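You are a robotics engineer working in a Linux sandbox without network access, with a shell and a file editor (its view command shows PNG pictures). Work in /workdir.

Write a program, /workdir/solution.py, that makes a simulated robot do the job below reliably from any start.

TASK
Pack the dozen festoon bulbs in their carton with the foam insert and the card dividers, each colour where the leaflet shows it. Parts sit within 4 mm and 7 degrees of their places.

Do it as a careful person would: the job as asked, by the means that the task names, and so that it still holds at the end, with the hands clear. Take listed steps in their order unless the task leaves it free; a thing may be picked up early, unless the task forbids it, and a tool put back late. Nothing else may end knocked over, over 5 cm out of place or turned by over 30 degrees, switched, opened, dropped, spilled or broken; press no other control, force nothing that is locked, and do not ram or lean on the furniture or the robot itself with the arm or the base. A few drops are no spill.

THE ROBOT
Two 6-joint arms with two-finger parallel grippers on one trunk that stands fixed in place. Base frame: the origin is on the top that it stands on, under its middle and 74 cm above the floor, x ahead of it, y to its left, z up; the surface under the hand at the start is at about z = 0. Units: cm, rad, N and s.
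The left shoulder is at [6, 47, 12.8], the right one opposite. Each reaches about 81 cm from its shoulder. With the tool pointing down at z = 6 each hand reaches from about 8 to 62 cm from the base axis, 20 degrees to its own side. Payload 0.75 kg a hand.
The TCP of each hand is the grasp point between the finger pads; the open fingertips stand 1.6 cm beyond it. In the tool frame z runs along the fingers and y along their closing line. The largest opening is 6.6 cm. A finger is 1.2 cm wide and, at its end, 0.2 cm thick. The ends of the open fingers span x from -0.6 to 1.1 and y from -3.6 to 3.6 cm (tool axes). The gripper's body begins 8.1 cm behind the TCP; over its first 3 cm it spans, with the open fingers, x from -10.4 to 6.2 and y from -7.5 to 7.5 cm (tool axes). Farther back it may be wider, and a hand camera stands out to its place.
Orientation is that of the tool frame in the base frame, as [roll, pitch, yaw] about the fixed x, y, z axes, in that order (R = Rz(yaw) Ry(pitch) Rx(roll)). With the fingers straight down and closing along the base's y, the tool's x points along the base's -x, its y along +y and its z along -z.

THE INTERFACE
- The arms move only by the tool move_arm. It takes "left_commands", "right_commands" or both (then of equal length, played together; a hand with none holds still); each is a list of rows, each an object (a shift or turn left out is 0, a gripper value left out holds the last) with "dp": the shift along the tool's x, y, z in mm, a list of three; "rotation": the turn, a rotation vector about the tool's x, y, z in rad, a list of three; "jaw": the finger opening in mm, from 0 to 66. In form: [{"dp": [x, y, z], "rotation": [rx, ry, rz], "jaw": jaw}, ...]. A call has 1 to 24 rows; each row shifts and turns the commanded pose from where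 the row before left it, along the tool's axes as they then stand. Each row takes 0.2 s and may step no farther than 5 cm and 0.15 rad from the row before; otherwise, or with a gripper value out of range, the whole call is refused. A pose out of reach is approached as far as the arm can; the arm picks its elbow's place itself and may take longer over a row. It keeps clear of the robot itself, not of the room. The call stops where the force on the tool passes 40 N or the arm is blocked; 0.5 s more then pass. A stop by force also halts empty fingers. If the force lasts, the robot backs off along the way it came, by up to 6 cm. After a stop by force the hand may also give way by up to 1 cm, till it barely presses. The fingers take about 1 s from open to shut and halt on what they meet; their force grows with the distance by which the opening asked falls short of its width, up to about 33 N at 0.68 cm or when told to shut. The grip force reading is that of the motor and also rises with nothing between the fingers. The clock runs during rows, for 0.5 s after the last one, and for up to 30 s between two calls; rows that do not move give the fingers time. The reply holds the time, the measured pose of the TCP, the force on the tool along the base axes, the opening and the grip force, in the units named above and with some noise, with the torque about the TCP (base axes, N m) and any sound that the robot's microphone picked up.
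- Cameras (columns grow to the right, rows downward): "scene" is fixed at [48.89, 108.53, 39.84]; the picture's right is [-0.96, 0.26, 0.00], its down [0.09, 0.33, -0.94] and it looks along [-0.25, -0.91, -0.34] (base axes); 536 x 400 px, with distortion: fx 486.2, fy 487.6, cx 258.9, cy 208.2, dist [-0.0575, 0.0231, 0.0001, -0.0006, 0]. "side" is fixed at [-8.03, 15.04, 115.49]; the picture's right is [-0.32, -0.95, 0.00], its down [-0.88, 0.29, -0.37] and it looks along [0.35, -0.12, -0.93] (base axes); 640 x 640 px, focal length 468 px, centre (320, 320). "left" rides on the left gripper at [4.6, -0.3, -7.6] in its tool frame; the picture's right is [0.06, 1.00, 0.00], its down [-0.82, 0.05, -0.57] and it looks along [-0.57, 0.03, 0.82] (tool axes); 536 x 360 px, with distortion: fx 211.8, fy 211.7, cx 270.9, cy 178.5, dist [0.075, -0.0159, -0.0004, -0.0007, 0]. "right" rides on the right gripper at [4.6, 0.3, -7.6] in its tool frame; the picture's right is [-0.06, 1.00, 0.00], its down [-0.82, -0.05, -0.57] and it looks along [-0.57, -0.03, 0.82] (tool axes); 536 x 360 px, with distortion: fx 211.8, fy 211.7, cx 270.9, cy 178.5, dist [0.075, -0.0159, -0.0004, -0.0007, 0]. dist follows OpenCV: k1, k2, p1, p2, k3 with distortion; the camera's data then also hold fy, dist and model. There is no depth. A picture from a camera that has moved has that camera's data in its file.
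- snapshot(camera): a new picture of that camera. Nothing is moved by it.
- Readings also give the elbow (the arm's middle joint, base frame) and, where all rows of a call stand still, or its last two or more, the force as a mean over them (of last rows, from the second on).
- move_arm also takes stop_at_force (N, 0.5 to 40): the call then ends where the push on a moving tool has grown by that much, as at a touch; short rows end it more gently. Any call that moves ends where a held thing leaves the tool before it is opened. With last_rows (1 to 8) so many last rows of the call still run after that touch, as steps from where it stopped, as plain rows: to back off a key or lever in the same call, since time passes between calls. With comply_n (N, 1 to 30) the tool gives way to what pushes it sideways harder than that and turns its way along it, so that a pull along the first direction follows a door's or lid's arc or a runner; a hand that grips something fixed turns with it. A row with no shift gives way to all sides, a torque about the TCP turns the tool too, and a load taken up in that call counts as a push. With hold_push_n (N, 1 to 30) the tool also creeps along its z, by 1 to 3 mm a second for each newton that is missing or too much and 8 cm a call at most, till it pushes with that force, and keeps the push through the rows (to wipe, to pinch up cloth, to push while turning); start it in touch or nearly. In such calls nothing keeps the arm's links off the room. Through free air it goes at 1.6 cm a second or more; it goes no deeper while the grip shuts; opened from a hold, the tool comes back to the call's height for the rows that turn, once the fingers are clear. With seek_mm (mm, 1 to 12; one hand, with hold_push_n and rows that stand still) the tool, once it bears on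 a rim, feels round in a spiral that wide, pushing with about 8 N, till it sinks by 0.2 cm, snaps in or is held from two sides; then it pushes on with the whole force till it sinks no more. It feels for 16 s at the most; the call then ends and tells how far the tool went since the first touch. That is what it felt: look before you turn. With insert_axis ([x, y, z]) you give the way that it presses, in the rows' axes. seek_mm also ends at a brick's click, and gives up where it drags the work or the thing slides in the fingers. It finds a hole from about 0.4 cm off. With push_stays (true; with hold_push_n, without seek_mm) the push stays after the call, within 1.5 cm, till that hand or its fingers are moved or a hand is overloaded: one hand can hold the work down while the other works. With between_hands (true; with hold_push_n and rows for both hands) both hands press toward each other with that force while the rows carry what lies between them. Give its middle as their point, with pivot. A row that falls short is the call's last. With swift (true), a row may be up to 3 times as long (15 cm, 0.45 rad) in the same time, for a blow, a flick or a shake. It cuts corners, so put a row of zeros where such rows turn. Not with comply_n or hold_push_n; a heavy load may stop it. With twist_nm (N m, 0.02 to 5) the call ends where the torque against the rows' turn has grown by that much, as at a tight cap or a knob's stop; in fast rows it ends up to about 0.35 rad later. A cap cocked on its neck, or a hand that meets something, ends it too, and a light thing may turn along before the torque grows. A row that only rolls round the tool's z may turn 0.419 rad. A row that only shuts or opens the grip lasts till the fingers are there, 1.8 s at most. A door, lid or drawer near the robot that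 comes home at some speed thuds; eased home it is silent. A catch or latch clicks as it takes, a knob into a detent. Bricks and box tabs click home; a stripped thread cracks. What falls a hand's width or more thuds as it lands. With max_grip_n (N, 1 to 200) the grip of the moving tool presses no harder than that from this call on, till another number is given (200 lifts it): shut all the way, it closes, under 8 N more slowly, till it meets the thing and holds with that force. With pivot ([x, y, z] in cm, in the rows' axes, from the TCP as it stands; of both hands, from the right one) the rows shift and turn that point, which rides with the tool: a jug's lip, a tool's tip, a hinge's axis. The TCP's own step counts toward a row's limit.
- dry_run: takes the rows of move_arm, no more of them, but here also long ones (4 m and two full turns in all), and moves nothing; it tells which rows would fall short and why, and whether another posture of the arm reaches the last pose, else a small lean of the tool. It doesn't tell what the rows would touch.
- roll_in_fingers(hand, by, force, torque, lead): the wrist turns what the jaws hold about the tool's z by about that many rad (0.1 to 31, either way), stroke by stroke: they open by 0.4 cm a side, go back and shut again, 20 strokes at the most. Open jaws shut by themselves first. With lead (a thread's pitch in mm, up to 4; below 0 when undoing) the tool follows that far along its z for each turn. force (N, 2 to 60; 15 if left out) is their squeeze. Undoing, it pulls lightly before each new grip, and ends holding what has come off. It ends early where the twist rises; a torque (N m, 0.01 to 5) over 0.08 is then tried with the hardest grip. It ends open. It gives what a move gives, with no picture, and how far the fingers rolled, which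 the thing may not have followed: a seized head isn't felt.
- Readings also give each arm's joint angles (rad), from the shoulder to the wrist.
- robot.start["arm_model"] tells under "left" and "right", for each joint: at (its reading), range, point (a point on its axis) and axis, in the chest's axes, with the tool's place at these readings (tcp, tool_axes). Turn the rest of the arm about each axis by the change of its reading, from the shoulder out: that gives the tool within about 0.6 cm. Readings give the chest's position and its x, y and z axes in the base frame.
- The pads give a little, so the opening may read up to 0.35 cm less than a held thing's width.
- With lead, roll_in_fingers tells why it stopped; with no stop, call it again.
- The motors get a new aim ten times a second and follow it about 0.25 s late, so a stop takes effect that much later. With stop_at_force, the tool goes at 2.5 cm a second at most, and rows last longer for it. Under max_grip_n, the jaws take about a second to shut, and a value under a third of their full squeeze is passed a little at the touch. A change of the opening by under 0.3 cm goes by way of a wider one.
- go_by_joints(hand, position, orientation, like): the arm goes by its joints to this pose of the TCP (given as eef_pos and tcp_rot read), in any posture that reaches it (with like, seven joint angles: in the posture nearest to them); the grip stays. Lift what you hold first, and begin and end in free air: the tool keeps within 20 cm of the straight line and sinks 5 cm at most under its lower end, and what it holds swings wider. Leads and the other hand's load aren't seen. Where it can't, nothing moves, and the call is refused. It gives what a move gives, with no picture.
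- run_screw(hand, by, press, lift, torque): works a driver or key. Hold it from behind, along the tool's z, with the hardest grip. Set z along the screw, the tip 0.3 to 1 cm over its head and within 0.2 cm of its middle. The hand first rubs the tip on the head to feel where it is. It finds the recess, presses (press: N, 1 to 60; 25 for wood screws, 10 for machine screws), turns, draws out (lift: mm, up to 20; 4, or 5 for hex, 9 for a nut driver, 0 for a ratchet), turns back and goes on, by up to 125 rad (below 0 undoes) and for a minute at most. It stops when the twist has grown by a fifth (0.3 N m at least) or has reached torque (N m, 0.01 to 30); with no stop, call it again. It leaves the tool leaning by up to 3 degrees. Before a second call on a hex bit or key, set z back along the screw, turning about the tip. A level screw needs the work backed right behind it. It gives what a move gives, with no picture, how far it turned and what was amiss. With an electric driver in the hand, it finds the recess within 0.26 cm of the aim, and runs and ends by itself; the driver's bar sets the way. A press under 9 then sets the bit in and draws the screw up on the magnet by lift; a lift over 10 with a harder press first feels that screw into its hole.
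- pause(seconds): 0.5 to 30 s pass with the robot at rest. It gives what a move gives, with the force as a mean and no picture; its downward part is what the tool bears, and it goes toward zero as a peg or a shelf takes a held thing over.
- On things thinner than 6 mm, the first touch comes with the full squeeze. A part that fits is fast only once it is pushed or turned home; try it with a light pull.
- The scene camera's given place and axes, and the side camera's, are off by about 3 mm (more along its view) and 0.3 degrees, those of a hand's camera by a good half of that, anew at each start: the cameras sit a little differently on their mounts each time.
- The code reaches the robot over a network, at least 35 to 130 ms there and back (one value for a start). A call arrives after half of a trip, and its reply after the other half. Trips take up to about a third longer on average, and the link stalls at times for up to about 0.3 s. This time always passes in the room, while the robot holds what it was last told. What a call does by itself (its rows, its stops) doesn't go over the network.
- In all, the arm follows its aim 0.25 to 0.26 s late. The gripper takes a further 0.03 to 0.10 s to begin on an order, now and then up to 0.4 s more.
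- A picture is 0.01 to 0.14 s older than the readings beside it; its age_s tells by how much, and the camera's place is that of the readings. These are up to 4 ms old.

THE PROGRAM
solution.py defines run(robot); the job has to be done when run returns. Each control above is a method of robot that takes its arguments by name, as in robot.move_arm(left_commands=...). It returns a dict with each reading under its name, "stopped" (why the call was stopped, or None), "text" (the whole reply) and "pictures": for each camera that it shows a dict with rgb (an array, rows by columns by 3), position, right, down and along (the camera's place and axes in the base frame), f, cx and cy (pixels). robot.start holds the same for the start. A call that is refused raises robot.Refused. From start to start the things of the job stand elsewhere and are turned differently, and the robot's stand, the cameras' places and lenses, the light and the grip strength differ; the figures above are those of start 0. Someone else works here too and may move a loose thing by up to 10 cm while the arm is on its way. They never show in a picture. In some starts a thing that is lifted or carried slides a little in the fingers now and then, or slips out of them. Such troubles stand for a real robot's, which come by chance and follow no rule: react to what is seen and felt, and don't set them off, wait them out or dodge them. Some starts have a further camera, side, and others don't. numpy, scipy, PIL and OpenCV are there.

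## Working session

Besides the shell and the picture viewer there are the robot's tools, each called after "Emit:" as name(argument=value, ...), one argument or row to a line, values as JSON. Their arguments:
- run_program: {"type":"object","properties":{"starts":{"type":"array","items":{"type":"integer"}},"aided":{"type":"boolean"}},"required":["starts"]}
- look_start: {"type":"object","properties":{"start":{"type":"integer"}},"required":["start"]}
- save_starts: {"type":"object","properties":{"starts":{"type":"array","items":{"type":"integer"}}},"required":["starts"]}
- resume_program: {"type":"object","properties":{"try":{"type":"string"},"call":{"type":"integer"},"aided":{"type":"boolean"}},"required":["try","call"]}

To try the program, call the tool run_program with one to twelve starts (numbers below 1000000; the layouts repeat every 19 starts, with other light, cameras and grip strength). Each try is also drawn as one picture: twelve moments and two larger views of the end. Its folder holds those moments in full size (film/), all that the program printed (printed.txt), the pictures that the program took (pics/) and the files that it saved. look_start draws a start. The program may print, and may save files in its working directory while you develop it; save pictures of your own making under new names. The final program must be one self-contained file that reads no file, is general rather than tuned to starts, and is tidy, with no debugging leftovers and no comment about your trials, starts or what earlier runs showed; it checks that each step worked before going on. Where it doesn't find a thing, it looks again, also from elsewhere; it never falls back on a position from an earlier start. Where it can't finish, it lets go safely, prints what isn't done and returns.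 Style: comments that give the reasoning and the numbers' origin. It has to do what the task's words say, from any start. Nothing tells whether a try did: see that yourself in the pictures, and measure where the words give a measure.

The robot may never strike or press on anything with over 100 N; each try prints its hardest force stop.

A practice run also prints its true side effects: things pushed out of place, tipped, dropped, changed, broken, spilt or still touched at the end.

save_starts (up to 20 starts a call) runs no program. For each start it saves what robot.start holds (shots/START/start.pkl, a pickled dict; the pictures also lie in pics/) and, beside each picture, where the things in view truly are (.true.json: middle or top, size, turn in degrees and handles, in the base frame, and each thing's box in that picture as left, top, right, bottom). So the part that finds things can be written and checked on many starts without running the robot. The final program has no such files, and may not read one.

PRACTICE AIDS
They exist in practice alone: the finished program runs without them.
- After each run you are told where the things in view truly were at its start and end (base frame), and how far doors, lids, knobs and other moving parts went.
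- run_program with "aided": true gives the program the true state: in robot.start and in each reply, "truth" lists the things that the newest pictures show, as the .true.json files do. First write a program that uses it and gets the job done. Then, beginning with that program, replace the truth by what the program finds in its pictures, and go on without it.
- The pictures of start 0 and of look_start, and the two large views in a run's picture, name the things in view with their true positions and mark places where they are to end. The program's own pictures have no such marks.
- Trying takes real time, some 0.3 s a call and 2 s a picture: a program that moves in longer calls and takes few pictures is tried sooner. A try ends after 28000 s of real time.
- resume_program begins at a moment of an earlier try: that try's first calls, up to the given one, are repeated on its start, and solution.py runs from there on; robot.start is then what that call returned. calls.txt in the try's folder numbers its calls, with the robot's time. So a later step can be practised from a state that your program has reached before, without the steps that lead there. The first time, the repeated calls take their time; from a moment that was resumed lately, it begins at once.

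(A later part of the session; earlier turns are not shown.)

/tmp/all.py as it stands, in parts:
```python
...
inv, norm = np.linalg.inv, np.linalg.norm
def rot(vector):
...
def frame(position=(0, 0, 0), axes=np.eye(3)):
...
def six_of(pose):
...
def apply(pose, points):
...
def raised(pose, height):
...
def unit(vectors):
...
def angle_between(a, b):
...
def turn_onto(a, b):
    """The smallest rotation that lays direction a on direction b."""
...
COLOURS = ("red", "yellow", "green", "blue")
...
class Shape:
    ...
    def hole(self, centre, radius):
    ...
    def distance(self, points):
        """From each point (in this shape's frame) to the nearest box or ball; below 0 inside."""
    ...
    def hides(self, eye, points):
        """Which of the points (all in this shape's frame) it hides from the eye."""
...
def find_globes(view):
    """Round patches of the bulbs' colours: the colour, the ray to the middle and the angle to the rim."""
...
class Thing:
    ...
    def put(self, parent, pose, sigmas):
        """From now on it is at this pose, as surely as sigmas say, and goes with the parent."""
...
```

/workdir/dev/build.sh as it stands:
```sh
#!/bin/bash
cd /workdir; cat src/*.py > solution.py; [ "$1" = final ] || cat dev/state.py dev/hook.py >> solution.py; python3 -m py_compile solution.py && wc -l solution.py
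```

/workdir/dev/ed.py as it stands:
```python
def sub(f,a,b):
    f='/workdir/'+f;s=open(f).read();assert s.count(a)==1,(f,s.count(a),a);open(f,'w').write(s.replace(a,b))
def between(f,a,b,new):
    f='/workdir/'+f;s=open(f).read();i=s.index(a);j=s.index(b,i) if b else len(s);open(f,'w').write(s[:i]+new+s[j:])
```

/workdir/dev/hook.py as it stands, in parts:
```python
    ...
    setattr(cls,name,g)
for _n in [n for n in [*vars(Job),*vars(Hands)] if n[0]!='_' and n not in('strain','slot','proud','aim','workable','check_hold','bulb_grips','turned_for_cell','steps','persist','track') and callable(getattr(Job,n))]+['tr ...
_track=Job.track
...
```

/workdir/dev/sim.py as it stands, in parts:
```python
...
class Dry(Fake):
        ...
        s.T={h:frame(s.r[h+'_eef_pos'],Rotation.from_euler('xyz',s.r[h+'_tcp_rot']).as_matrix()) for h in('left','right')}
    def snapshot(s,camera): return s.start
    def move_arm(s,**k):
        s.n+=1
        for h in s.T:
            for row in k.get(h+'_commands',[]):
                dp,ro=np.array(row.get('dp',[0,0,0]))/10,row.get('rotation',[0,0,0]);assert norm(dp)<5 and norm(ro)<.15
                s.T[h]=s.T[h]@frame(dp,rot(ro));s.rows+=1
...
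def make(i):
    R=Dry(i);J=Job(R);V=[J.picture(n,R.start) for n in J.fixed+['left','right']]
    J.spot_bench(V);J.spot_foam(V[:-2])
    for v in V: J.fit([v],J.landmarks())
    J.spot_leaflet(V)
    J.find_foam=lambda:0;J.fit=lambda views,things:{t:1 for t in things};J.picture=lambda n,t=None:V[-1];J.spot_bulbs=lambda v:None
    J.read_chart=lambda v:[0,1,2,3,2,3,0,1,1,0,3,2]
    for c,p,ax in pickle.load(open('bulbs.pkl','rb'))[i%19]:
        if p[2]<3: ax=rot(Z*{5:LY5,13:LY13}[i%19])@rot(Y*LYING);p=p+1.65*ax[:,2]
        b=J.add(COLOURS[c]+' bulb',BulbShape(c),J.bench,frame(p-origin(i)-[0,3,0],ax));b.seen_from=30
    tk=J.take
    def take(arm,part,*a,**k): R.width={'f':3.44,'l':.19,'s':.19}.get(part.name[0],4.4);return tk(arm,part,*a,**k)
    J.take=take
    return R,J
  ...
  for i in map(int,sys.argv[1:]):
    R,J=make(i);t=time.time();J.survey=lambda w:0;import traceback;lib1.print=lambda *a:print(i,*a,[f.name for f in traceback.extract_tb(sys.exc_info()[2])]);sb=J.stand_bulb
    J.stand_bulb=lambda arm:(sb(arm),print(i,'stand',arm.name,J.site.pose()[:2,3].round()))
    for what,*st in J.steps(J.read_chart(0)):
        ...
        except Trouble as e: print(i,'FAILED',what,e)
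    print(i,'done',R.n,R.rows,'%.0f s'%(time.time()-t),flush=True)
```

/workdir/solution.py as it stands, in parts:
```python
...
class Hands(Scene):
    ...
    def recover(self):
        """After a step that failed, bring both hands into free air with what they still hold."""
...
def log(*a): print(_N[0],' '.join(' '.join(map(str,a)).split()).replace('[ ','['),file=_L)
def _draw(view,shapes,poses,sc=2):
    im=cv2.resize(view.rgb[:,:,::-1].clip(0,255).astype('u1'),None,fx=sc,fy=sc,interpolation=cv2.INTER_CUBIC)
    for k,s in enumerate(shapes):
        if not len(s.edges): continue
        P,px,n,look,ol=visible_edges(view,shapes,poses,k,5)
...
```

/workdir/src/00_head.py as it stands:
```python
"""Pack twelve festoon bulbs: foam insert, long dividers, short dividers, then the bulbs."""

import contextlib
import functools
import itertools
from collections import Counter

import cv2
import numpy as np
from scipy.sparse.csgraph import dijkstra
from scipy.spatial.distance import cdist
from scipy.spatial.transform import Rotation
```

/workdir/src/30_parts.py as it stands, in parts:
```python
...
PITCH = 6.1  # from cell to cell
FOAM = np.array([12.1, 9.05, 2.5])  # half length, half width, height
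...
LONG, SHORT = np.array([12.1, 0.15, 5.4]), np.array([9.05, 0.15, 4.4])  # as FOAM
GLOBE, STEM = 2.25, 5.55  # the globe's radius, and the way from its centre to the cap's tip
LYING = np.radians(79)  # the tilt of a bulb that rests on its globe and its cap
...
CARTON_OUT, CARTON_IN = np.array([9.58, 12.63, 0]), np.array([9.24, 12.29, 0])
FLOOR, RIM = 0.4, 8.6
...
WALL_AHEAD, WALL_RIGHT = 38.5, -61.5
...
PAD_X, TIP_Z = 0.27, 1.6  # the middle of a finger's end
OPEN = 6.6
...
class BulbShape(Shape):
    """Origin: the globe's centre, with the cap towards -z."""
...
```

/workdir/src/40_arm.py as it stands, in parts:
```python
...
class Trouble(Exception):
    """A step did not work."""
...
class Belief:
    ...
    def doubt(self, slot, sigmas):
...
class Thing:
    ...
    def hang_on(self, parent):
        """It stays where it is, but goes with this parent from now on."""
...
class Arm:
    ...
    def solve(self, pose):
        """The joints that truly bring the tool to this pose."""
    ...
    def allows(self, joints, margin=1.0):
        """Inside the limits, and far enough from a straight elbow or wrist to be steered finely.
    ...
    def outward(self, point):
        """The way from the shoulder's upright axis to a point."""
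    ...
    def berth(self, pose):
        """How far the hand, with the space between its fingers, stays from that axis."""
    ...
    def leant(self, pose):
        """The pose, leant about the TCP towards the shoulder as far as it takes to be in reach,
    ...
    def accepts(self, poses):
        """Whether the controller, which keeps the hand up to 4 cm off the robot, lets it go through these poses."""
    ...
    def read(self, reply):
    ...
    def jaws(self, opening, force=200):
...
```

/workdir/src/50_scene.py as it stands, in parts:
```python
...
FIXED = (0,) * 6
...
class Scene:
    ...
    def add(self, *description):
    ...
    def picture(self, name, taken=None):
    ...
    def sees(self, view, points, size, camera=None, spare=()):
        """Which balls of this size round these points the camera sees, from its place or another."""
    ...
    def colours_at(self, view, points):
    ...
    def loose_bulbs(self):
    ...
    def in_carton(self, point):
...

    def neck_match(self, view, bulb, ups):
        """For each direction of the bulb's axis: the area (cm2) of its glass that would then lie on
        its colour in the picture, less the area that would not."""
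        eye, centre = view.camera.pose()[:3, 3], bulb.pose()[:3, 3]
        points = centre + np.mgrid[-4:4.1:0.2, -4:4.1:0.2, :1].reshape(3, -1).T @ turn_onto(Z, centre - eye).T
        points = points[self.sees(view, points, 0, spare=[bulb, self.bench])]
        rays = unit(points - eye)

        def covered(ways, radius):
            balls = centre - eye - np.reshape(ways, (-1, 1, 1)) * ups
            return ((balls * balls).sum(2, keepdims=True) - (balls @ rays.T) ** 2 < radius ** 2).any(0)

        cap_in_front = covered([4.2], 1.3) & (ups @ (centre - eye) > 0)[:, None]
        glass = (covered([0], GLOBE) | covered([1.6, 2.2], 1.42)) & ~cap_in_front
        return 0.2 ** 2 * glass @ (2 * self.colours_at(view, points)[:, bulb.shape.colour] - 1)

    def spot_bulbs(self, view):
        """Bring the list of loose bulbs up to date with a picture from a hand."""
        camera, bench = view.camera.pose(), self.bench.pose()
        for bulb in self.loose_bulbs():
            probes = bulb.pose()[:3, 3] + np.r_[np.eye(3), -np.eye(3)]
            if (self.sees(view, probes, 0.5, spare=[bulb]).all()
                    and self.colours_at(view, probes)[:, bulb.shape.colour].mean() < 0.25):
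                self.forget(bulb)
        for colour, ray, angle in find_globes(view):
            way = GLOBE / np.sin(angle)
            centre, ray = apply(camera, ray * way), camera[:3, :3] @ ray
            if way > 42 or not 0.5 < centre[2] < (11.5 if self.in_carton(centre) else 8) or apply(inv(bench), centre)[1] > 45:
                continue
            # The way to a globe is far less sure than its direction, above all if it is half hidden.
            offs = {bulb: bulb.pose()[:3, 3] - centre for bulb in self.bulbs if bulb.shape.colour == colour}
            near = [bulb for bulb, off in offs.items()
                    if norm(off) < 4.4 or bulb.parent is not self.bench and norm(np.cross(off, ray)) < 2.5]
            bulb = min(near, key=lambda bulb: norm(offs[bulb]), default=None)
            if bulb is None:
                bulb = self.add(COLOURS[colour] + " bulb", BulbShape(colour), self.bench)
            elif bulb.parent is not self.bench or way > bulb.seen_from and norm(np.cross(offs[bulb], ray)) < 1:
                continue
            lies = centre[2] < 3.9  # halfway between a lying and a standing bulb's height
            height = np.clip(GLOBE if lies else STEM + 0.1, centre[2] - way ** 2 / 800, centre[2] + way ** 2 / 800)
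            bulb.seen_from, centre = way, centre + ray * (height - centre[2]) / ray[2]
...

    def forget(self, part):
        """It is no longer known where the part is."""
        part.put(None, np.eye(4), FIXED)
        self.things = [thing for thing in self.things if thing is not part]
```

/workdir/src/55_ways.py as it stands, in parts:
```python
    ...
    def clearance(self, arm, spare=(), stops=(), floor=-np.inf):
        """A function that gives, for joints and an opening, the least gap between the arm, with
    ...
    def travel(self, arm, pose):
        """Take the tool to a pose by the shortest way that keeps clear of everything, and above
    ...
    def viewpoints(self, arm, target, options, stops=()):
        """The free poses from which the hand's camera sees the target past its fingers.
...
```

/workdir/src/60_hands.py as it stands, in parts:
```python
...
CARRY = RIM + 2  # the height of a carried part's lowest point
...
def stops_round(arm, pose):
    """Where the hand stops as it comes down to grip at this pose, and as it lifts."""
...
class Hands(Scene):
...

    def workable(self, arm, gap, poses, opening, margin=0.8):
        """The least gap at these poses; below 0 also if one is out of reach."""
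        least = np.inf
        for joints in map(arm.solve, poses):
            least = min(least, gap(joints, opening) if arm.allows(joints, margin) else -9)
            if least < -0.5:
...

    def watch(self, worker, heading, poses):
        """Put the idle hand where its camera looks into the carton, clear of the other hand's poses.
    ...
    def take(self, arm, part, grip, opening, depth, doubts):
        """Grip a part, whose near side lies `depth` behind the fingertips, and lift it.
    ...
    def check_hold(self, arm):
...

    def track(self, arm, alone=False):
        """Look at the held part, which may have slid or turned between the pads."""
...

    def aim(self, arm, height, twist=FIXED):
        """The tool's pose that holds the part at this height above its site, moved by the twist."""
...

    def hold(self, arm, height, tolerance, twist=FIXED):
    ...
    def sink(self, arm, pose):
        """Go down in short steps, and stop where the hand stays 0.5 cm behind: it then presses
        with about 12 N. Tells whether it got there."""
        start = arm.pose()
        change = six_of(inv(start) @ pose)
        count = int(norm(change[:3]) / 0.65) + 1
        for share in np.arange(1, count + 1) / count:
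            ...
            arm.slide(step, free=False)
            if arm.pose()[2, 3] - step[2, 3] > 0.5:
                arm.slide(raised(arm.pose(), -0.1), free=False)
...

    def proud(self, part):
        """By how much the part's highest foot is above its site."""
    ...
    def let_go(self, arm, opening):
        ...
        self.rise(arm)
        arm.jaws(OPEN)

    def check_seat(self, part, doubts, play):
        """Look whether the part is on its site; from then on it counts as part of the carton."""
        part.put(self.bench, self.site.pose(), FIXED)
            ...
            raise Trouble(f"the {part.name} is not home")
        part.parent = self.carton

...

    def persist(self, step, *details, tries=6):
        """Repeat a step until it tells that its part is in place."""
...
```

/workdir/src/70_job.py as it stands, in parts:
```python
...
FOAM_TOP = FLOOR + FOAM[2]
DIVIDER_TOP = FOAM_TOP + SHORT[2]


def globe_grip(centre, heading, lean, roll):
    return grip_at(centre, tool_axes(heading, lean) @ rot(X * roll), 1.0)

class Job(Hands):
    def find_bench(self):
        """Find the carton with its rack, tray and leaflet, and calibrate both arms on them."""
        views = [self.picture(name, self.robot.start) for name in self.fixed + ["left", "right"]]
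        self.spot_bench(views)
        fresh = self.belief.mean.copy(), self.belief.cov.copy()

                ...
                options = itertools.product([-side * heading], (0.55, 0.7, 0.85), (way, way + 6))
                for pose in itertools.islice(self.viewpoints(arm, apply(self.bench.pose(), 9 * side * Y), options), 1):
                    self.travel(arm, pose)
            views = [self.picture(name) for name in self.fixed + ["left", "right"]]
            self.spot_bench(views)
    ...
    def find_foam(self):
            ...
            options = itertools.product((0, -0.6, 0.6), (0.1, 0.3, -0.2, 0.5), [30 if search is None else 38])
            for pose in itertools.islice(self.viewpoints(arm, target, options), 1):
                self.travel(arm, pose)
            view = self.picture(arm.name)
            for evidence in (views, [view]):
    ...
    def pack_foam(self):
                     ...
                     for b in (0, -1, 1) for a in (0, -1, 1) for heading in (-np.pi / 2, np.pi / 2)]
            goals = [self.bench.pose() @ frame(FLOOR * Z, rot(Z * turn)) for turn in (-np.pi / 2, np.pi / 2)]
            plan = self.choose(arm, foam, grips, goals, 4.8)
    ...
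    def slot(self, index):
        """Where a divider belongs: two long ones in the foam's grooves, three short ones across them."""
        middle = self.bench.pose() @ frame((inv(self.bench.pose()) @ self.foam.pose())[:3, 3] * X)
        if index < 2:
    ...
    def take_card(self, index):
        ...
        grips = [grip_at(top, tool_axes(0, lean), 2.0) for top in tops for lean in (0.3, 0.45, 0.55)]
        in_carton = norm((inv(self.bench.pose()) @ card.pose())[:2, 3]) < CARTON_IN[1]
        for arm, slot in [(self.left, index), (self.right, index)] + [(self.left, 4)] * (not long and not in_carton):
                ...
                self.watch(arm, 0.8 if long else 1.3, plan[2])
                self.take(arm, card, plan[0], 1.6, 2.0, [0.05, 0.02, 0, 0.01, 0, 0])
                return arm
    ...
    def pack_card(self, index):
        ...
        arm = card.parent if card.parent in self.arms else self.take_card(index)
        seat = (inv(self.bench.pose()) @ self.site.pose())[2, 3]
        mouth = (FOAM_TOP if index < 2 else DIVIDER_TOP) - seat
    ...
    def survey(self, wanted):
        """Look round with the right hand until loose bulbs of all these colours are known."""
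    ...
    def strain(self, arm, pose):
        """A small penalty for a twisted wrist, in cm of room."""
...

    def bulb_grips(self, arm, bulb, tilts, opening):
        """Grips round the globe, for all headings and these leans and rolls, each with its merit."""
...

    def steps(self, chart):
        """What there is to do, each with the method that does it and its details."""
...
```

```bash
cd /workdir && for r in 20 24 27 32; do grep -B4 BLOCKED runs/014_start$r/log.txt | cut -c1-140 | grep -v FIT| tail -22; done
```

```text
440 > sink right t=814
441 mv right 1 dq [0.18 3.08 9.73 1.79 -9.34 -2.71] dp [-0.08 -0.03 -0.48] F [0.7 -4.4 19. ] w 3.83
442 mv right 1 dq [0.89 7.52 13.79 1.12 -3.65 -1.18] dp [-0.23 -0.2 -0.94] F [3.3 0.6 23.1] w 3.84
443 mv right 1 dq [0.08 1.15 1.65 -3.37 -2.21 3.89] dp [0.04 -0.03 -0.11] F [5.7 4.4 12.2] w 3.84
443 BLOCKED
--
491 steer 6 miss [-0.08 -0.09 -0.26] max 0.28 F [3. 5.2 6.3]
491 > sink right t=915
492 mv right 1 dq [-0.17 2.44 10.59 3.31 -3.06 0.68] dp [-0.12 -0.08 -0.51] F [6.3 10.3 8.4] w 3.82
493 mv right 1 dq [-0.03 -1.97 5.9 4.62 0.35 0.24] dp [-0.13 -0.03 -0.09] F [4.3 7.2 10. ] w 3.82
493 BLOCKED
--
962 steer 1 miss [0.08 -0.02 -0.14] max 0.16 F [-3.2 -6.1 0.3]
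962 > sink right t=1942
963 mv right 1 dq [-3.52 12.16 6.77 2.52 -3.17 -1.66] dp [-0. -0.19 -0.58] F [3.6 8.9 -2.4] w 4.31
964 mv right 1 dq [-0.24 1.78 0.96 1.38 2.64 -0.08] dp [-0.04 -0.06 -0.04] F [-0.9 -4.4 1.3] w 4.31
964 BLOCKED
324 mv left 1 dq [-0.14 0.09 3.6 -0.09 4.86 -1.77] dp [-0.1 0.17 -0.13] F [0.5 -1.6 2.6] w 0.19
325 mv left 1 dq [0.53 -4.06 12.91 -0.38 -3.83 1.21] dp [-0.12 0.24 -0.19] F [0.8 -2. 2.7] w 0.19
326 mv left 1 dq [0.44 1.55 14.04 -0.55 -4.72 -1.85] dp [-0.16 0.27 -0.51] F [2.5 -3. 2.5] w 0.19
327 mv left 1 dq [-0.17 0.78 1.79 0.39 -2.41 -1.03] dp [-0.01 0. -0.09] F [-0.9 1.7 -0.5] w 0.19
327 BLOCKED
--
403 steer 2 miss [-0.02 -0.01 -0.12] max 0.12 F [-4.1 -5.6 -2.7]
403 > sink right t=688
404 mv right 1 dq [0.17 -1.49 19.54 0.99 -15.25 -1.52] dp [-0.1 -0.08 -0.52] F [-1. -1.2 1.1] w 4.29
405 mv right 1 dq [-0.27 0.32 5.72 0.39 -4.08 -0.19] dp [-0.02 -0.04 -0.2 ] F [-4.8 -5.8 -2.3] w 4.29
405 BLOCKED
```

```bash
cd /workdir && python3 - <<'E'
exec(open('dev/ed.py').read())
sub('src/60_hands.py','opening, margin=0.8):','opening, margin=1.0):')
between('src/50_scene.py','    def neck_match','    def forget(self','''    def neck_match(self, view, bulb, ups):
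        """For each direction of the bulb's axis: the area (cm2) of its glass that would then lie on
        its colour in the picture, less the area that would not."""
        eye, centre = view.camera.pose()[:3, 3], bulb.pose()[:3, 3]
        points = centre + np.mgrid[-4:4.1:0.2, -4:4.1:0.2, :1].reshape(3, -1).T @ turn_onto(Z, centre - eye).T
        points = points[self.sees(view, points, 0, spare=[bulb, self.bench])]
        for other in self.bulbs:  # one that stands behind it must not pass for its neck
            if other is not bulb and other.shape.colour == bulb.shape.colour:
                back = inv(other.pose())
                points = points[~other.shape.hides(apply(back, eye), apply(back, eye + 9 * (points - eye)))]
        rays = unit(points - eye)

        def covered(ways, radius):
            balls = centre - eye - np.reshape(ways, (-1, 1, 1)) * ups
            return ((balls * balls).sum(2, keepdims=True) - (balls @ rays.T) ** 2 < radius ** 2).any(0)

        cap_in_front = covered([4.2], 1.3) & (ups @ (centre - eye) > 0)[:, None]
        glass = (covered([0], GLOBE) | covered([1.6, 2.2], 1.42)) & ~cap_in_front
        return 0.2 ** 2 * glass @ (2 * self.colours_at(view, points)[:, bulb.shape.colour] - 1)

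    def likeliest_axis(self, views, bulb, tilts=np.arange(0.15, 2, 0.15)):
        """The bulb's axis as these pictures show it, and by how much that suits them better than
        the believed one. Glints and shadows alone make up to 1.3 cm2."""
        ups = np.array([bulb.pose()[:3, 2]] + [rot(Z * yaw) @ rot(Y * tilt) @ Z for tilt in tilts for yaw in np.arange(72) * np.pi / 36])
        match = sum(self.neck_match(view, bulb, ups) for view in views)
        gains, ups = match[1:] - match[0], ups[1:]
        alike = (gains > gains.max() - 0.3) & (ups @ ups[gains.argmax()] > 0.9)
        return unit(ups[alike].mean(0)), gains.max()

    def spot_bulbs(self, view):
        """Bring the list of loose bulbs up to date with a picture from a hand."""
        camera, bench, spotted = view.camera.pose(), self.bench.pose(), []
        for bulb in self.loose_bulbs():
            probes = bulb.pose()[:3, 3] + np.r_[np.eye(3), -np.eye(3)]
            if (self.sees(view, probes, 0.5, spare=[bulb]).all()
                    and self.colours_at(view, probes)[:, bulb.shape.colour].mean() < 0.25):
                self.forget(bulb)
        for colour, ray, angle in find_globes(view):
            way = GLOBE / np.sin(angle)
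            centre, ray = apply(camera, ray * way), camera[:3, :3] @ ray
            if way > 42 or not 0.5 < centre[2] < (11.5 if self.in_carton(centre) else 8) or apply(inv(bench), centre)[1] > 45:
                continue
            # The way to a globe is far less sure than its direction, above all if it is half hidden.
            offs = {bulb: bulb.pose()[:3, 3] - centre for bulb in self.bulbs if bulb.shape.colour == colour}
            near = [bulb for bulb, off in offs.items()
                    if norm(off) < 4.4 or bulb.parent is not self.bench and norm(np.cross(off, ray)) < 2.5]
            bulb = min(near, key=lambda bulb: norm(offs[bulb]), default=None)
            if bulb is None:
                bulb = self.add(COLOURS[colour] + " bulb", BulbShape(colour), self.bench)
            elif bulb.parent is not self.bench or way > max(bulb.seen_from, 22) and norm(np.cross(offs[bulb], ray)) < 1:
                continue
            height = GLOBE if centre[2] < (GLOBE + STEM) / 2 else STEM + 0.1
            height = np.clip(height, centre[2] - way ** 2 / 800, centre[2] + way ** 2 / 800)
            bulb.seen_from = way
            bulb.put(self.bench, frame(centre + ray * (height - centre[2]) / ray[2]), FIXED)
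            spotted.append(bulb)
        for bulb in spotted:
            centre = bulb.pose()[:3, 3]
            on_table = centre[2] < (GLOBE + STEM) / 2
            up, gain = self.likeliest_axis([view], bulb, *[[LYING]] * int(on_table))
            if on_table or gain > 2 and bulb.seen_from < 25:  # it may also lie on the tray, or lean in a cell
                bulb.put(self.bench, frame(centre, rot(Z * np.arctan2(up[1], up[0])) @ rot(Y * angle_between(Z, up))), FIXED)

''')
between('src/60_hands.py','    def track(self','    def aim(self','''    def track(self, arm, turns=True):
        """Look at the held part, which may have slid or turned between the pads."""
        self.check_hold(arm)
        part, views = arm.held, [self.picture(hand.name) for hand in (arm, arm.other)]

        def refit(*doubts):
            pads = inv(part.pose()) @ arm.pose() @ frame([PAD_X, 0, 0.6])
            return self.refit(views, part, np.array(doubts) * [1, 1, 1, turns, turns, turns], pads)

        share = refit([0.02, 0.01, 0.02, 0.003, 0.004, 0.003], [0.4, 0.02, 0.6, 0.02, 0.1, 0.02])
        if turns and part in self.bulbs:  # a globe can turn right round, farther than edges are followed
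            pose, (up, gain) = part.pose(), self.likeliest_axis(views, part)
            if gain > 1.5:
                part.put(arm, frame(pose[:3, 3], turn_onto(pose[:3, 2], up) @ pose[:3, :3]), FIXED)
                share = refit([0.1, 0.02, 0.1, 0.1, 0.1, 0.1])
        return share

''')
sub('src/60_hands.py','''stays 0.5 cm behind: it then presses
        with about 12 N.''','''stays 0.7 cm behind: it then presses
        with about 15 N.''')
sub('src/60_hands.py','/ 0.65) + 1','/ 0.55) + 1')
sub('src/60_hands.py','step[2, 3] > 0.5:','step[2, 3] > 0.7:')
sub('src/60_hands.py','''        arm.jaws(OPEN)

    def check_seat''','''        arm.jaws(OPEN)
        self.belief.doubt(self.carton.slot, [0.03, 0.03, 0, 0, 0, 0.002])  # its nest has some play

    def check_seat''')
sub('src/60_hands.py','part.parent = self.carton','part.hang_on(self.carton)')
sub('src/70_job.py','goals = [self.bench.pose() @ frame(FLOOR','goals = [self.carton.pose() @ frame(FLOOR')
sub('src/70_job.py','middle = self.bench.pose() @ frame((inv(self.bench.pose()) @ self.foam.pose())[:3, 3] * X)','middle = self.carton.pose() @ frame((inv(self.carton.pose()) @ self.foam.pose())[:3, 3] * X)')
sub('src/70_job.py','in_carton = norm((inv(self.bench.pose()) @ card.pose())[:2, 3]) < CARTON_IN[1]','in_carton = self.in_carton(card.pose()[:3, 3])')
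sub('src/70_job.py','seat = (inv(self.bench.pose())','seat = (inv(self.carton.pose())')
sub('src/70_job.py','[0.05, 0.02, 0, 0.01, 0, 0]','[0.05, 0.03, 0, 0.01, 0, 0]')
between('src/70_job.py','    def bulb_grips','    def steps','''    def bulb_grips(self, arm, bulb, tilts):
        """Poses that grip round the globe, for all headings and these leans and rolls, each with its merit."""
        gap, place = self.clearance(arm, (bulb, arm.other)), bulb.pose()
        out = unit(arm.outward(place[:3, 3]))
        for heading, (lean, roll) in itertools.product(np.arctan2(out[1], out[0]) + np.arange(24) * np.pi / 12, tilts):
            pose = globe_grip(place[:3, 3], heading, lean, roll)
            cap, lacking = -place[:3, 2] @ pose[:3, :3], max(BERTH - arm.berth(pose), 0)
            # The pads stay off the neck; by the arm's base both fingers keep equally far from it.
            if abs(cap[1]) < 0.55 and cap[2] > -0.3 and (lacking < 0.3 or abs(out @ pose[:3, 1]) < 0.05):
                room = self.workable(arm, gap, [frame(lacking * out) @ pose], AROUND)
                # Leant by 0.35 rad to the bulb, the hand's camera sees the cap past the globe.
                flaws = self.strain(arm, pose) + abs(cap[0] - 0.35) + 2 * abs(cap[1]) + 2 * lacking
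                if room > 0.15:
                    yield min(room, 1.2) - flaws - sum(norm(pose - tried) < 0.7 for tried in self.tried), bulb, pose

    def permitted(self, arm, bulb, pose):
        """The pose, moved away from the arm's base as far as the controller demands, or None if the
        way there and back is not free. The finger's edge then pinches the globe beside its middle."""
        gap, out = self.clearance(arm, (bulb, arm.other)), unit(arm.outward(pose[:3, 3]))
        for shift in np.arange(0, 2.8, 0.1) if abs(out @ pose[:3, 1]) < 0.1 else [0]:
            stops = stops_round(arm, frame(shift * out) @ pose)
            if min(map(arm.berth, stops)) > BERTH + 4 or arm.accepts([frame(-0.1 * out) @ stop for stop in stops]):
                return stops[2] if self.workable(arm, gap, stops, AROUND, 0.75) > 0.15 else None
        return None

    def in_cell(self, cell):
        place = apply(self.foam.pose(), cell)
        return [bulb for bulb in self.loose_bulbs() if norm((bulb.pose()[:3, 3] - place)[:2]) < PITCH / 2]

    def turned_for_cell(self, arm, grip, cell, margin=1.0):
        """The bulb's pose in its cell, or None, and how far above that the fingers have to let go.
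        They fit beside it only along a diagonal, and only until the cap is about 1 cm in its hole."""
        gap, options = self.clearance(arm, (*self.in_cell(cell), self.foam, arm.other)), [(np.inf, None, np.inf)]
        for diagonal in np.arange(1, 8, 2) * np.pi / 4:
            goal = self.foam.pose() @ frame(cell, rot(Z * (diagonal - np.arctan2(grip[1, 1], grip[0, 1]))))
            for height in (3.3, 2.0, 1.9, 1.8, 1.7, 1.6):
                if self.workable(arm, gap, [raised(goal, height) @ grip], LOOSE, margin) < 0.5 * margin - 0.4:
                    break
                if height < FOAM[2]:
                    options.append((height + self.strain(arm, goal @ grip), goal, height))
        return min(options, key=lambda option: option[0])[1:]

    def turned_for_table(self, arm, bulb, grip, tilt):
        """A pose, standing or lying, in which the bulb can be left where the right hand reaches it well, or None."""
        gap, bench = self.clearance(arm, (bulb, arm.other)), self.bench.pose()
        spots = apply(bench, np.mgrid[-24:WALL_AHEAD - 8:3, WALL_RIGHT + 10:10:3, 1:2].reshape(3, -1).T)
        free = np.min([thing.shape.distance(apply(inv(thing.pose()), spots))
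                       for thing in self.things if thing not in (self.bench, bulb)], axis=0) - (4.5 if tilt == 0 else 6.5)
        to_wall = apply(inv(bench), spots)[:, 1] - WALL_RIGHT
        merit = np.minimum(free, 4.5) + 0.2 * np.minimum(to_wall, 25) - 0.2 * abs(norm(self.right.outward(spots), axis=1) - 38)
        axes = bulb.pose()[:3, :3]
        axes = rot(unit(np.cross(Z, axes[:, 2])) * (tilt - angle_between(Z, axes[:, 2]))) @ axes
        for spot in spots[free > 0][np.argsort(-merit[free > 0])][:90:2]:
            goals = [frame(np.r_[spot[:2], GLOBE if tilt else STEM], rot(Z * turn) @ axes) for turn in np.arange(12) * np.pi / 6]
            # A lying bulb is easiest to stand up if its cap points away from the shoulder.
            for goal in sorted(goals, key=lambda goal: self.strain(arm, goal @ grip) + goal[:3, 2] @ unit(self.right.outward(spot))):
                if (self.workable(arm, gap, [raised(goal, height) @ grip for height in (2, CARRY)], OPEN) > 1.9
                        and arm.allows(arm.solve(goal @ grip)) and arm.berth(goal @ grip) > BERTH + 3):
                    return goal
        return None

    def take_bulb(self, bulbs, cell=None):
        """Take the handiest of these bulbs. One that lies, or that cannot be gripped as the cell needs
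        it, is bound for a free place on the table first: standing if that can be done, else lying."""
        plain = list(itertools.product((0.2, 0.35, 0.5, 0.65), [0]))
        rolled = list(itertools.product((-0.2, 0.05, 0.2, 0.35, 0.5), (0, -0.1, 0.1, -0.2, 0.2)))
        any_way = list(itertools.product(np.arange(-0.9, 0.91, 0.15), (0, -0.15, 0.15, -0.3, 0.3)))
        standing = [bulb for bulb in bulbs if bulb.pose()[2, 2] > 0.97]

        def plans(arm, bulbs, tilts):
            options = sorted((option for bulb in bulbs for option in self.bulb_grips(arm, bulb, tilts)), key=lambda option: -option[0])
            poses = ((bulb, self.permitted(arm, bulb, pose)) for _, bulb, pose in options[:60])
            return ((bulb, inv(bulb.pose()) @ pose) for bulb, pose in poses if pose is not None)

        def options():
            arm = self.right
            for tilts, drop in ((plain, 1.75), (rolled + plain[-1:], 2.05)) if cell else ():
                tilts = [tilt for tilt in tilts if self.turned_for_cell(arm, globe_grip(0 * Z, 0, *tilt), cell)[1] < drop]
                for bulb, grip in plans(arm, standing, tilts):
                    yield arm, bulb, grip, self.foam, self.turned_for_cell(arm, grip, cell)[0]
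            for tilt, arm in itertools.product((0, LYING), (self.right, self.left)):
                for bulb, grip in itertools.islice(plans(arm, set(bulbs) - set(standing) if tilt else bulbs, any_way), 12):
                    yield arm, bulb, grip, self.bench, self.turned_for_table(arm, bulb, grip, tilt)

        for arm, bulb, grip, ground, goal in options():
            if goal is not None:
                self.site.put(ground, goal, FIXED)
                self.tried.append(bulb.pose() @ grip)
                self.watch(arm, 1.0, [raised(pose, height) @ grip for pose in (bulb.pose(), goal) for height in (0, 10)])
                self.take(arm, bulb, grip, AROUND, 3.2, [0.3] * 3 + ([0] * 3 if bulb in standing else [0.02, 0.02, 0.1]))
                return arm
        raise Trouble(f"the {bulbs[0].name} is out of reach")

    def set_down(self, arm):
        bulb = arm.held
        goals = (self.turned_for_table(arm, bulb, inv(bulb.pose()) @ arm.pose(), tilt) for tilt in (0, LYING))
        goal = next((goal for goal in goals if goal is not None), None)
        if goal is None:
            raise Trouble(f"there is no place to put down the {bulb.name}")
        self.site.put(self.bench, goal, FIXED)
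        self.travel(arm, self.aim(arm, CARRY))
        self.hold(arm, 1.5, 0.3)
        self.track(arm)
        self.hold(arm, 0.6, 0.2)
        self.sink(arm, self.aim(arm, -0.1))
        self.let_go(arm, AROUND)

    def check_bulb(self, bulb):
        """Whether it is home. If not, it counts as loose, wherever it is seen."""
        try:
            self.check_seat(bulb, [[0.2, 0.2, 0.1, 0, 0, 0], [0.5, 0.5, 1.5, 0, 0, 0]], 0.7)
        except Trouble as trouble:
            print(f"Looking again: {trouble}.")
            self.forget(bulb)
            self.spot_bulbs(self.picture(self.right.name))
            return False
        bulb.put(self.carton, bulb.pose(), FIXED)
        return True

    def pack_bulb(self, colours, cell):
        """Put a bulb of the first of the colours that are still wanted into this cell."""
        arm = next((arm for arm in self.arms if arm.held), None)
        if not arm:
            for bulb in self.in_cell(cell):  # left there by an earlier try
                self.site.put(self.foam, self.foam.pose() @ frame(cell), FIXED)
                self.look_at(self.right, self.site.pose()[:3, 3], itertools.product((0.9, 0.3, 1.5), (0, 0.2, 0.4, 0.6), [19]))
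                if bulb.shape.colour == colours[0] and self.check_bulb(bulb):
                    return True
            strays = [bulb for bulb in self.loose_bulbs() if self.in_carton(bulb.pose()[:3, 3])]
            if not strays:
                self.survey(colours)
            bulbs = strays[:1] or [bulb for bulb in self.loose_bulbs() if bulb.shape.colour == colours[0]]
            if not bulbs:
                raise Trouble(f"no {COLOURS[colours[0]]} bulb was found")
            arm = self.take_bulb(bulbs, cell if bulbs[0].shape.colour == colours[0] else None)
        bulb = arm.held
        plans = [self.turned_for_cell(arm, inv(bulb.pose()) @ arm.pose(), cell, margin) for margin in (1, 0.6)]
        goal, height = next((plan for plan in plans if plan[0] is not None), plans[0])
        if goal is None or self.site.parent is self.bench:
            self.set_down(arm)
            return False
        self.site.put(self.foam, goal, FIXED)
        self.travel(arm, arm.leant(self.aim(arm, CARRY - FLOOR)))
        upright = self.aim(arm, 0)
        self.track(arm)
        if norm(six_of(inv(upright) @ self.aim(arm, 0))[3:]) > 0.07:
            return False  # it has turned between the pads, so the plan is made anew
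        self.hold(arm, FOAM[2] + 0.7, 0.25)
        self.track(arm)
        self.hold(arm, FOAM[2] + 0.3, 0.08)
        self.sink(arm, self.aim(arm, height))
        self.track(arm, turns=False)  # the cap is out of sight now
        if self.proud(bulb) > FOAM[2] - 0.2:
            raise Trouble(f"the {bulb.name} did not enter its hole")
        self.let_go(arm, LOOSE)  # it slides down the rest of the hole
        return self.check_bulb(bulb)

''')
sub('src/70_job.py','''DIVIDER_TOP = FOAM_TOP + SHORT[2]
''','''DIVIDER_TOP = FOAM_TOP + SHORT[2]
AROUND, LOOSE = 5.5, 4.75  # the openings that go round a globe, and that just let go of it
BERTH = 11  # the controller keeps the open hand 4 cm off the arm's base, whose radius is 7
''')
sub('src/70_job.py','''class Job(Hands):
''','''class Job(Hands):
    def __init__(self, robot):
        super().__init__(robot)
        self.tried = []  # the tool's poses at which bulbs were to be gripped

''')
s=open('src/55_ways.py').read()+'''
    def look_at(self, arm, target, options):
        """Go to the first of these viewpoints that is free, if there is one."""
        for pose in itertools.islice(self.viewpoints(arm, target, options), 1):
            self.travel(arm, pose)
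'''
open('src/55_ways.py','w').write(s)
sub('src/70_job.py','''                for pose in itertools.islice(self.viewpoints(arm, apply(self.bench.pose(), 9 * side * Y), options), 1):
                    self.travel(arm, pose)
''','''                self.look_at(arm, apply(self.bench.pose(), 9 * side * Y), options)
''')
sub('src/70_job.py','''            for pose in itertools.islice(self.viewpoints(arm, target, options), 1):
                self.travel(arm, pose)
''','''            self.look_at(arm, target, options)
''')
sub('src/60_hands.py','tries=6):','tries=10):')
sub('dev/hook.py',"'bulb_grips',","'bulb_grips','permitted','in_cell','turned_for_table',")
sub('dev/sim.py',"    def snapshot(s,camera): return s.start\n","""    def snapshot(s,camera): return s.start
    def dry_run(s,**k):
        (h,rows),=k.items();h=h.split('_')[0];T=s.T[h];P=[];s.dry=getattr(s,'dry',0)+1
        for row in rows: T=T@frame(np.array(row['dp'])/10,rot(row['rotation']));P.append(T)
        return {'text':'ok' if min(map(getattr(s.J,h).berth,P[-5:]))>10.9 else 'fall short'}
""")
sub('dev/sim.py',"R=Dry(i);J=Job(R);","R=Dry(i);R.r['text']='';R.J=J=Job(R);")
sub('dev/sim.py',"sb=J.stand_bulb","sb=J.set_down;J.likeliest_axis=lambda *a:(Z,0)")
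sub('dev/sim.py',"J.stand_bulb=","J.set_down=")
sub('dev/sim.py',"J.site.pose()[:2,3].round()","J.site.pose()[:3,3].round()")
sub('dev/sim.py',"tries=2","tries=3")
sub('dev/sim.py',"R.n,R.rows,","R.n,R.rows,getattr(R,'dry',0),")
E
cd dev; export OMP_NUM_THREADS=1; (timeout 560 python3 sim.py 14 15 5 0 1 2 3 4 6 7 > /tmp/s1.txt 2>&1 &  timeout 560 python3 sim.py 16 17 13 8 9 10 11 12 18 > /tmp/s2.txt 2>&1; wait); cut -c1-200 /tmp/s1.txt /tmp/s2.txt
```

```text
14 stand right [ 15. -11.   6.]
14 done 439 2505 343 35 s
15 stand right [ 15. -11.   6.]
15 stand right [ 15. -11.   6.]
15 done 491 2724 1091 66 s
5 stand right [15. -3.  6.]
5 done 446 2521 25 36 s
0 done 400 2443 10 29 s
1 Trying again: no green bulb was found. ['persist', 'pack_bulb']
1 Trying again: no green bulb was found. ['persist', 'pack_bulb']
1 Trying again: no green bulb was found. ['persist', 'pack_bulb']
1 FAILED a green bulb no success in 3 tries
1 done 380 2242 2 28 s
2 done 403 2469 6 26 s
3 done 428 2420 49 28 s
4 done 426 2459 29 29 s
6 done 399 2419 29 27 s
7 done 421 2415 14 31 s
16 stand right [12. -9.  6.]
16 done 445 2548 875 51 s
17 stand right [12. -9.  6.]
17 stand right [12. -9.  6.]
17 done 455 2620 1157 61 s
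13 stand right [12. -9.  6.]
13 done 441 2529 66 40 s
8 done 461 2544 3 39 s
9 done 424 2402 28 28 s
10 done 428 2521 11 33 s
11 done 399 2473 18 25 s
12 done 396 2343 49 24 s
18 done 428 2465 15 34 s
```

```bash
cd /workdir && python3 --version && python3 - <<'E'
exec(open('dev/ed.py').read())
sub('src/70_job.py',"(lacking < 0.3 or abs(out @ pose[:3, 1]) < 0.05):","lacking < (2.8 if abs(out @ pose[:3, 1]) < 0.05 else 0.1):")
between('src/70_job.py','        for shift in np.arange(0, 2.8','    def in_cell','''
        def accepted(shift):
            stops = stops_round(arm, frame((shift - 0.1) * out) @ pose)
            return min(map(arm.berth, stops)) > BERTH + 4 or arm.accepts(stops)

        shifts = np.arange(0, 3, 0.1) if abs(out @ pose[:3, 1]) < 0.1 and not accepted(0) else [0]
        for shift in shifts[bisect.bisect(shifts, False, key=accepted):][:1]:
            stops = stops_round(arm, frame(shift * out) @ pose)
            if self.workable(arm, gap, stops, AROUND, 0.75) > 0.15:
                return stops[2]
        return None

''')
sub('src/00_head.py','import contextlib','import bisect\nimport contextlib')
between('src/70_job.py','        plans = [self.turned_for_cell(arm, inv','        self.hold(arm, FOAM[2] + 0.7','''        for _ in range(3):  # the plan is made anew if the bulb has turned between the pads
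            grip = inv(bulb.pose()) @ arm.pose()
            goal, height = self.turned_for_cell(arm, grip, cell)
            if goal is None:
                goal, height = self.turned_for_cell(arm, grip, cell, 0.6)
            if goal is None or self.site.parent is self.bench:
                self.set_down(arm)
                return False
            self.site.put(self.foam, goal, FIXED)
            self.travel(arm, arm.leant(self.aim(arm, CARRY - FLOOR)))
            self.track(arm)
            if angle_between(bulb.pose()[:3, 2] @ arm.pose()[:3, :3], grip[2, :3]) < 0.05:
                break
''')
E
cd dev; export OMP_NUM_THREADS=1; (timeout 560 python3 sim.py 14 15  > /tmp/s1.txt 2>&1 &  timeout 560 python3 sim.py 16 17 > /tmp/s2.txt 2>&1; wait); cut -c1-200 /tmp/s1.txt /tmp/s2.txt; cd ..; dev/build.sh
cat >> solution.py <<'E'

def _run(robot):
    job = Job(robot); job.find_bench(); arm=job.right
    job.survey([0,1,2,3]*3)
    for b in job.loose_bulbs(): log('BULB',b.name,b.pose()[:3,3],b.pose()[:3,2],'r %.1f'%norm(arm.outward(b.pose()[:3,3])))
    for k in range(5):
        near=sorted([b for b in job.loose_bulbs() if norm(arm.outward(b.pose()[:3,3]))<13],key=lambda b:-norm(arm.outward(b.pose()[:3,3])))
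        if not near: break
        try:
            job.recover()
            if not arm.held: job.take_bulb(near[:1])
            job.set_down(arm)
        except Trouble as e: print(e);job.recover();job.survey([0,1,2,3]*3)
    job.picture('right')
E
```

```text
Python 3.13.15
14 Trying again: the yellow bulb is out of reach. ['persist', 'pack_bulb', 'take_bulb']
14 Trying again: the yellow bulb is out of reach. ['persist', 'pack_bulb', 'take_bulb']
14 Trying again: the yellow bulb is out of reach. ['persist', 'pack_bulb', 'take_bulb']
14 FAILED a yellow bulb no success in 3 tries
14 done 400 2214 24 41 s
15 stand right [ 15. -11.   6.]
15 stand right [ 15. -11.   6.]
15 done 491 2724 15 39 s
16 stand right [12. -9.  6.]
16 done 445 2548 18 35 s
17 stand right [12. -9.  6.]
17 stand right [12. -9.  6.]
17 done 455 2620 49 33 s
1952 solution.py
```

Emit:
run_program(
  starts=[14,15,16,17],
  aided=true,
)

```text
start 14: the program ran to its end; ended at 111 s after 27 calls; force stops 0; side effects: none; picture: runs/018_start14/film.png
truly, at the start (base frame, cm): foam insert middle [43.8, 52.1, 1.3], turned 32.0 degrees; long divider middle [36.0, 19.6, 3.5], turned 0.0 degrees; long divider middle [36.0, 16.0, 3.5], turned 0.0 degrees; short divider middle [36.0, 30.4, 3.0], turned 0.0 degrees; short divider middle [36.0, 26.8, 3.0], turned 0.0 degrees; short divider middle [36.0, 23.2, 3.0], turned 0.0 degrees; red festoon bulb middle [34.5, -19.2, 3.9], turned -94.0 degrees; yellow festoon bulb middle [41.8, -19.0, 3.9], turned -11.0 degrees; green festoon bulb middle [7.1, -30.9, 3.9], turned 106.0 degrees; blue festoon bulb middle [8.1, -21.3, 3.9], turned 15.0 degrees; green festoon bulb middle [47.7, -50.0, 3.9], turned 132.0 degrees; blue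 festoon bulb middle [52.2, -30.1, 3.9], turned -153.0 degrees; red festoon bulb middle [17.5, -18.5, 3.9], turned -178.0 degrees; yellow festoon bulb middle [16.3, -6.1, 3.9], turned 137.0 degrees; yellow festoon bulb middle [15.4, -46.5, 4.3], turned 13.0 degrees; red festoon bulb middle [29.9, -48.8, 3.9], turned 23.0 degrees
truly, at the end (base frame, cm): foam insert middle [43.8, 52.1, 1.3], turned 32.0 degrees; long divider middle [36.0, 19.6, 3.5], turned 0.0 degrees; long divider middle [36.0, 16.0, 3.5], turned 0.0 degrees; short divider middle [36.0, 30.4, 3.0], turned 0.0 degrees; short divider middle [36.0, 26.8, 3.0], turned 0.0 degrees; short divider middle [36.0, 23.2, 3.0], turned 0.0 degrees; red festoon bulb middle [34.5, -19.2, 3.9], turned -94.0 degrees; yellow festoon bulb middle [41.8, -19.0, 3.9], turned -11.0 degrees; green festoon bulb middle [7.1, -30.9, 3.9], turned 106.0 degrees; blue festoon bulb middle [8.1, -21.3, 3.9], turned 15.0 degrees; green festoon bulb middle [47.7, -50.0, 3.9], turned 132.0 degrees; blue festoon bulb middle [52.2, -30.1, 3.9], turned -153.0 degrees; red festoon bulb middle [17.5, -18.5, 3.9], turned -178.0 degrees; yellow festoon bulb middle [16.3, -6.1, 3.9], turned 137.0 degrees; yellow festoon bulb middle [19.6, -47.5, 1.9], turned 78.0 degrees; red festoon bulb middle [29.9, -48.8, 3.9], turned 23.0 degrees
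the yellow bulb is out of reach
the yellow bulb is out of reach
the yellow bulb is out of reach
the yellow bulb is out of reach
the yellow bulb is out of reach
calls 27 real 193 s

start 15: the program ran to its end; ended at 90 s after 32 calls; force stops 0; side effects: none; picture: runs/018_start15/film.png
truly, at the start (base frame, cm): foam insert middle [31.8, 40.2, 1.3], turned 10.0 degrees; long divider middle [36.0, 14.6, 3.5], turned 0.0 degrees; long divider middle [36.0, 11.0, 3.5], turned 0.0 degrees; short divider middle [36.0, 25.4, 3.0], turned 0.0 degrees; short divider middle [36.0, 21.8, 3.0], turned 0.0 degrees; short divider middle [36.0, 18.2, 3.0], turned 0.0 degrees; red festoon bulb middle [12.8, -38.5, 4.3], turned -87.0 degrees; yellow festoon bulb middle [15.8, -50.6, 4.3], turned 115.0 degrees; green festoon bulb middle [43.8, -52.7, 3.9], turned 19.0 degrees; blue festoon bulb middle [47.7, -44.2, 4.3], turned -129.0 degrees; green festoon bulb middle [25.0, -52.5, 3.9], turned 180.0 degrees; blue festoon bulb middle [51.4, -54.3, 3.9], turned -37.0 degrees; red festoon bulb middle [16.1, -18.7, 3.9], turned 169.0 degrees; yellow festoon bulb middle [65.9, -37.4, 3.9], turned -175.0 degrees; yellow festoon bulb middle [49.9, -21.5, 3.9], turned -118.0 degrees; red festoon bulb middle [16.9, -8.4, 3.9], turned -55.0 degrees
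truly, at the end (base frame, cm): foam insert middle [31.8, 40.2, 1.3], turned 10.0 degrees; long divider middle [36.0, 14.6, 3.5], turned 0.0 degrees; long divider middle [36.0, 11.0, 3.5], turned 0.0 degrees; short divider middle [36.0, 25.4, 3.0], turned 0.0 degrees; short divider middle [36.0, 21.8, 3.0], turned 0.0 degrees; short divider middle [36.0, 18.2, 3.0], turned 0.0 degrees; red festoon bulb middle [13.2, -36.1, 1.9], turned -99.0 degrees; yellow festoon bulb middle [19.1, -51.1, 1.9], turned 86.0 degrees; green festoon bulb middle [43.8, -52.7, 3.9], turned 19.0 degrees; blue festoon bulb middle [47.7, -44.2, 4.3], turned -129.0 degrees; green festoon bulb middle [29.3, -53.2, 1.9], turned 170.0 degrees; blue festoon bulb middle [51.4, -54.3, 3.9], turned -37.0 degrees; red festoon bulb middle [16.1, -18.7, 3.9], turned 169.0 degrees; yellow festoon bulb middle [65.9, -37.4, 3.9], turned -175.0 degrees; yellow festoon bulb middle [49.9, -21.5, 3.9], turned -118.0 degrees; red festoon bulb middle [16.9, -8.4, 3.9], turned -55.0 degrees
the yellow bulb is not where it was
calls 32 real 149 s

start 16: the program ran to its end; ended at 50 s after 16 calls; force stops 0; side effects: none; picture: runs/018_start16/film.png
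truly, at the start (base frame, cm): foam insert middle [33.8, 51.0, 1.3], turned 128.0 degrees; long divider middle [36.0, 19.6, 3.5], turned 0.0 degrees; long divider middle [36.0, 16.0, 3.5], turned 0.0 degrees; short divider middle [36.0, 30.4, 3.0], turned 0.0 degrees; short divider middle [36.0, 26.8, 3.0], turned 0.0 degrees; short divider middle [36.0, 23.2, 3.0], turned 0.0 degrees; red festoon bulb middle [32.2, -51.1, 3.9], turned -180.0 degrees; yellow festoon bulb middle [16.8, -11.7, 3.9], turned -97.0 degrees; green festoon bulb middle [60.0, -44.4, 3.9], turned 146.0 degrees; blue festoon bulb middle [22.1, -31.1, 3.9], turned 16.0 degrees; green festoon bulb middle [68.4, -25.3, 3.9], turned 73.0 degrees; blue festoon bulb middle [14.3, -38.9, 4.3], turned 108.0 degrees; red festoon bulb middle [39.1, -51.6, 3.9], turned 62.0 degrees; yellow festoon bulb middle [34.1, -32.0, 4.3], turned 59.0 degrees; yellow festoon bulb middle [29.1, -19.0, 3.9], turned 59.0 degrees; red festoon bulb middle [19.4, -3.6, 3.9], turned -2.0 degrees
truly, at the end (base frame, cm): foam insert middle [33.8, 51.0, 1.3], turned 128.0 degrees; long divider middle [36.0, 19.6, 3.5], turned 0.0 degrees; long divider middle [36.0, 16.0, 3.5], turned 0.0 degrees; short divider middle [36.0, 30.4, 3.0], turned 0.0 degrees; short divider middle [36.0, 26.8, 3.0], turned 0.0 degrees; short divider middle [36.0, 23.2, 3.0], turned 0.0 degrees; red festoon bulb middle [32.2, -51.1, 3.9], turned -180.0 degrees; yellow festoon bulb middle [16.8, -11.7, 3.9], turned -97.0 degrees; green festoon bulb middle [60.0, -44.4, 3.9], turned 146.0 degrees; blue festoon bulb middle [22.1, -31.1, 3.9], turned 16.0 degrees; green festoon bulb middle [68.4, -25.3, 3.9], turned 73.0 degrees; blue festoon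 bulb middle [12.4, -35.2, 1.9], turned -16.0 degrees; red festoon bulb middle [39.1, -51.6, 3.9], turned 62.0 degrees; yellow festoon bulb middle [34.1, -32.0, 4.3], turned 59.0 degrees; yellow festoon bulb middle [29.1, -19.0, 3.9], turned 59.0 degrees; red festoon bulb middle [19.4, -3.6, 3.9], turned -2.0 degrees
calls 16 real 77 s

start 17: the program ran to its end; ended at 62 s after 20 calls; force stops 0; side effects: none; picture: runs/018_start17/film.png
truly, at the start (base frame, cm): foam insert middle [34.2, 48.7, 1.3], turned -27.0 degrees; long divider middle [36.0, 19.6, 3.5], turned 0.0 degrees; long divider middle [36.0, 16.0, 3.5], turned 0.0 degrees; short divider middle [36.0, 30.4, 3.0], turned 0.0 degrees; short divider middle [36.0, 26.8, 3.0], turned 0.0 degrees; short divider middle [36.0, 23.2, 3.0], turned 0.0 degrees; red festoon bulb middle [17.4, -21.9, 3.9], turned -28.0 degrees; yellow festoon bulb middle [13.9, -38.6, 4.3], turned 15.0 degrees; green festoon bulb middle [34.1, -50.6, 3.9], turned -175.0 degrees; blue festoon bulb middle [52.7, -42.6, 3.9], turned 11.0 degrees; green festoon bulb middle [52.2, -34.6, 3.9], turned -96.0 degrees; blue festoon bulb middle [13.5, -31.4, 3.9], turned 18.0 degrees; red festoon bulb middle [19.1, -47.4, 3.9], turned -29.0 degrees; yellow festoon bulb middle [47.0, -19.4, 3.9], turned -31.0 degrees; yellow festoon bulb middle [18.1, -5.8, 3.9], turned -151.0 degrees; red festoon bulb middle [16.0, -14.2, 3.9], turned -75.0 degrees
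truly, at the end (base frame, cm): foam insert middle [34.2, 48.7, 1.3], turned -27.0 degrees; long divider middle [36.0, 19.6, 3.5], turned 0.0 degrees; long divider middle [36.0, 16.0, 3.5], turned 0.0 degrees; short divider middle [36.0, 30.4, 3.0], turned 0.0 degrees; short divider middle [36.0, 26.8, 3.0], turned 0.0 degrees; short divider middle [36.0, 23.2, 3.0], turned 0.0 degrees; red festoon bulb middle [17.4, -21.9, 3.9], turned -28.0 degrees; yellow festoon bulb middle [16.8, -38.6, 1.9], turned 136.0 degrees; green festoon bulb middle [34.1, -50.6, 3.9], turned -175.0 degrees; blue festoon bulb middle [52.7, -42.6, 3.9], turned 11.0 degrees; green festoon bulb middle [52.2, -34.6, 3.9], turned -96.0 degrees; blue festoon bulb middle [14.6, -26.9, 1.9], turned 102.0 degrees; red festoon bulb middle [19.1, -47.4, 3.9], turned -29.0 degrees; yellow festoon bulb middle [47.0, -19.4, 3.9], turned -31.0 degrees; yellow festoon bulb middle [18.1, -5.8, 3.9], turned -151.0 degrees; red festoon bulb middle [16.0, -14.2, 3.9], turned -75.0 degrees
calls 20 real 108 s
```

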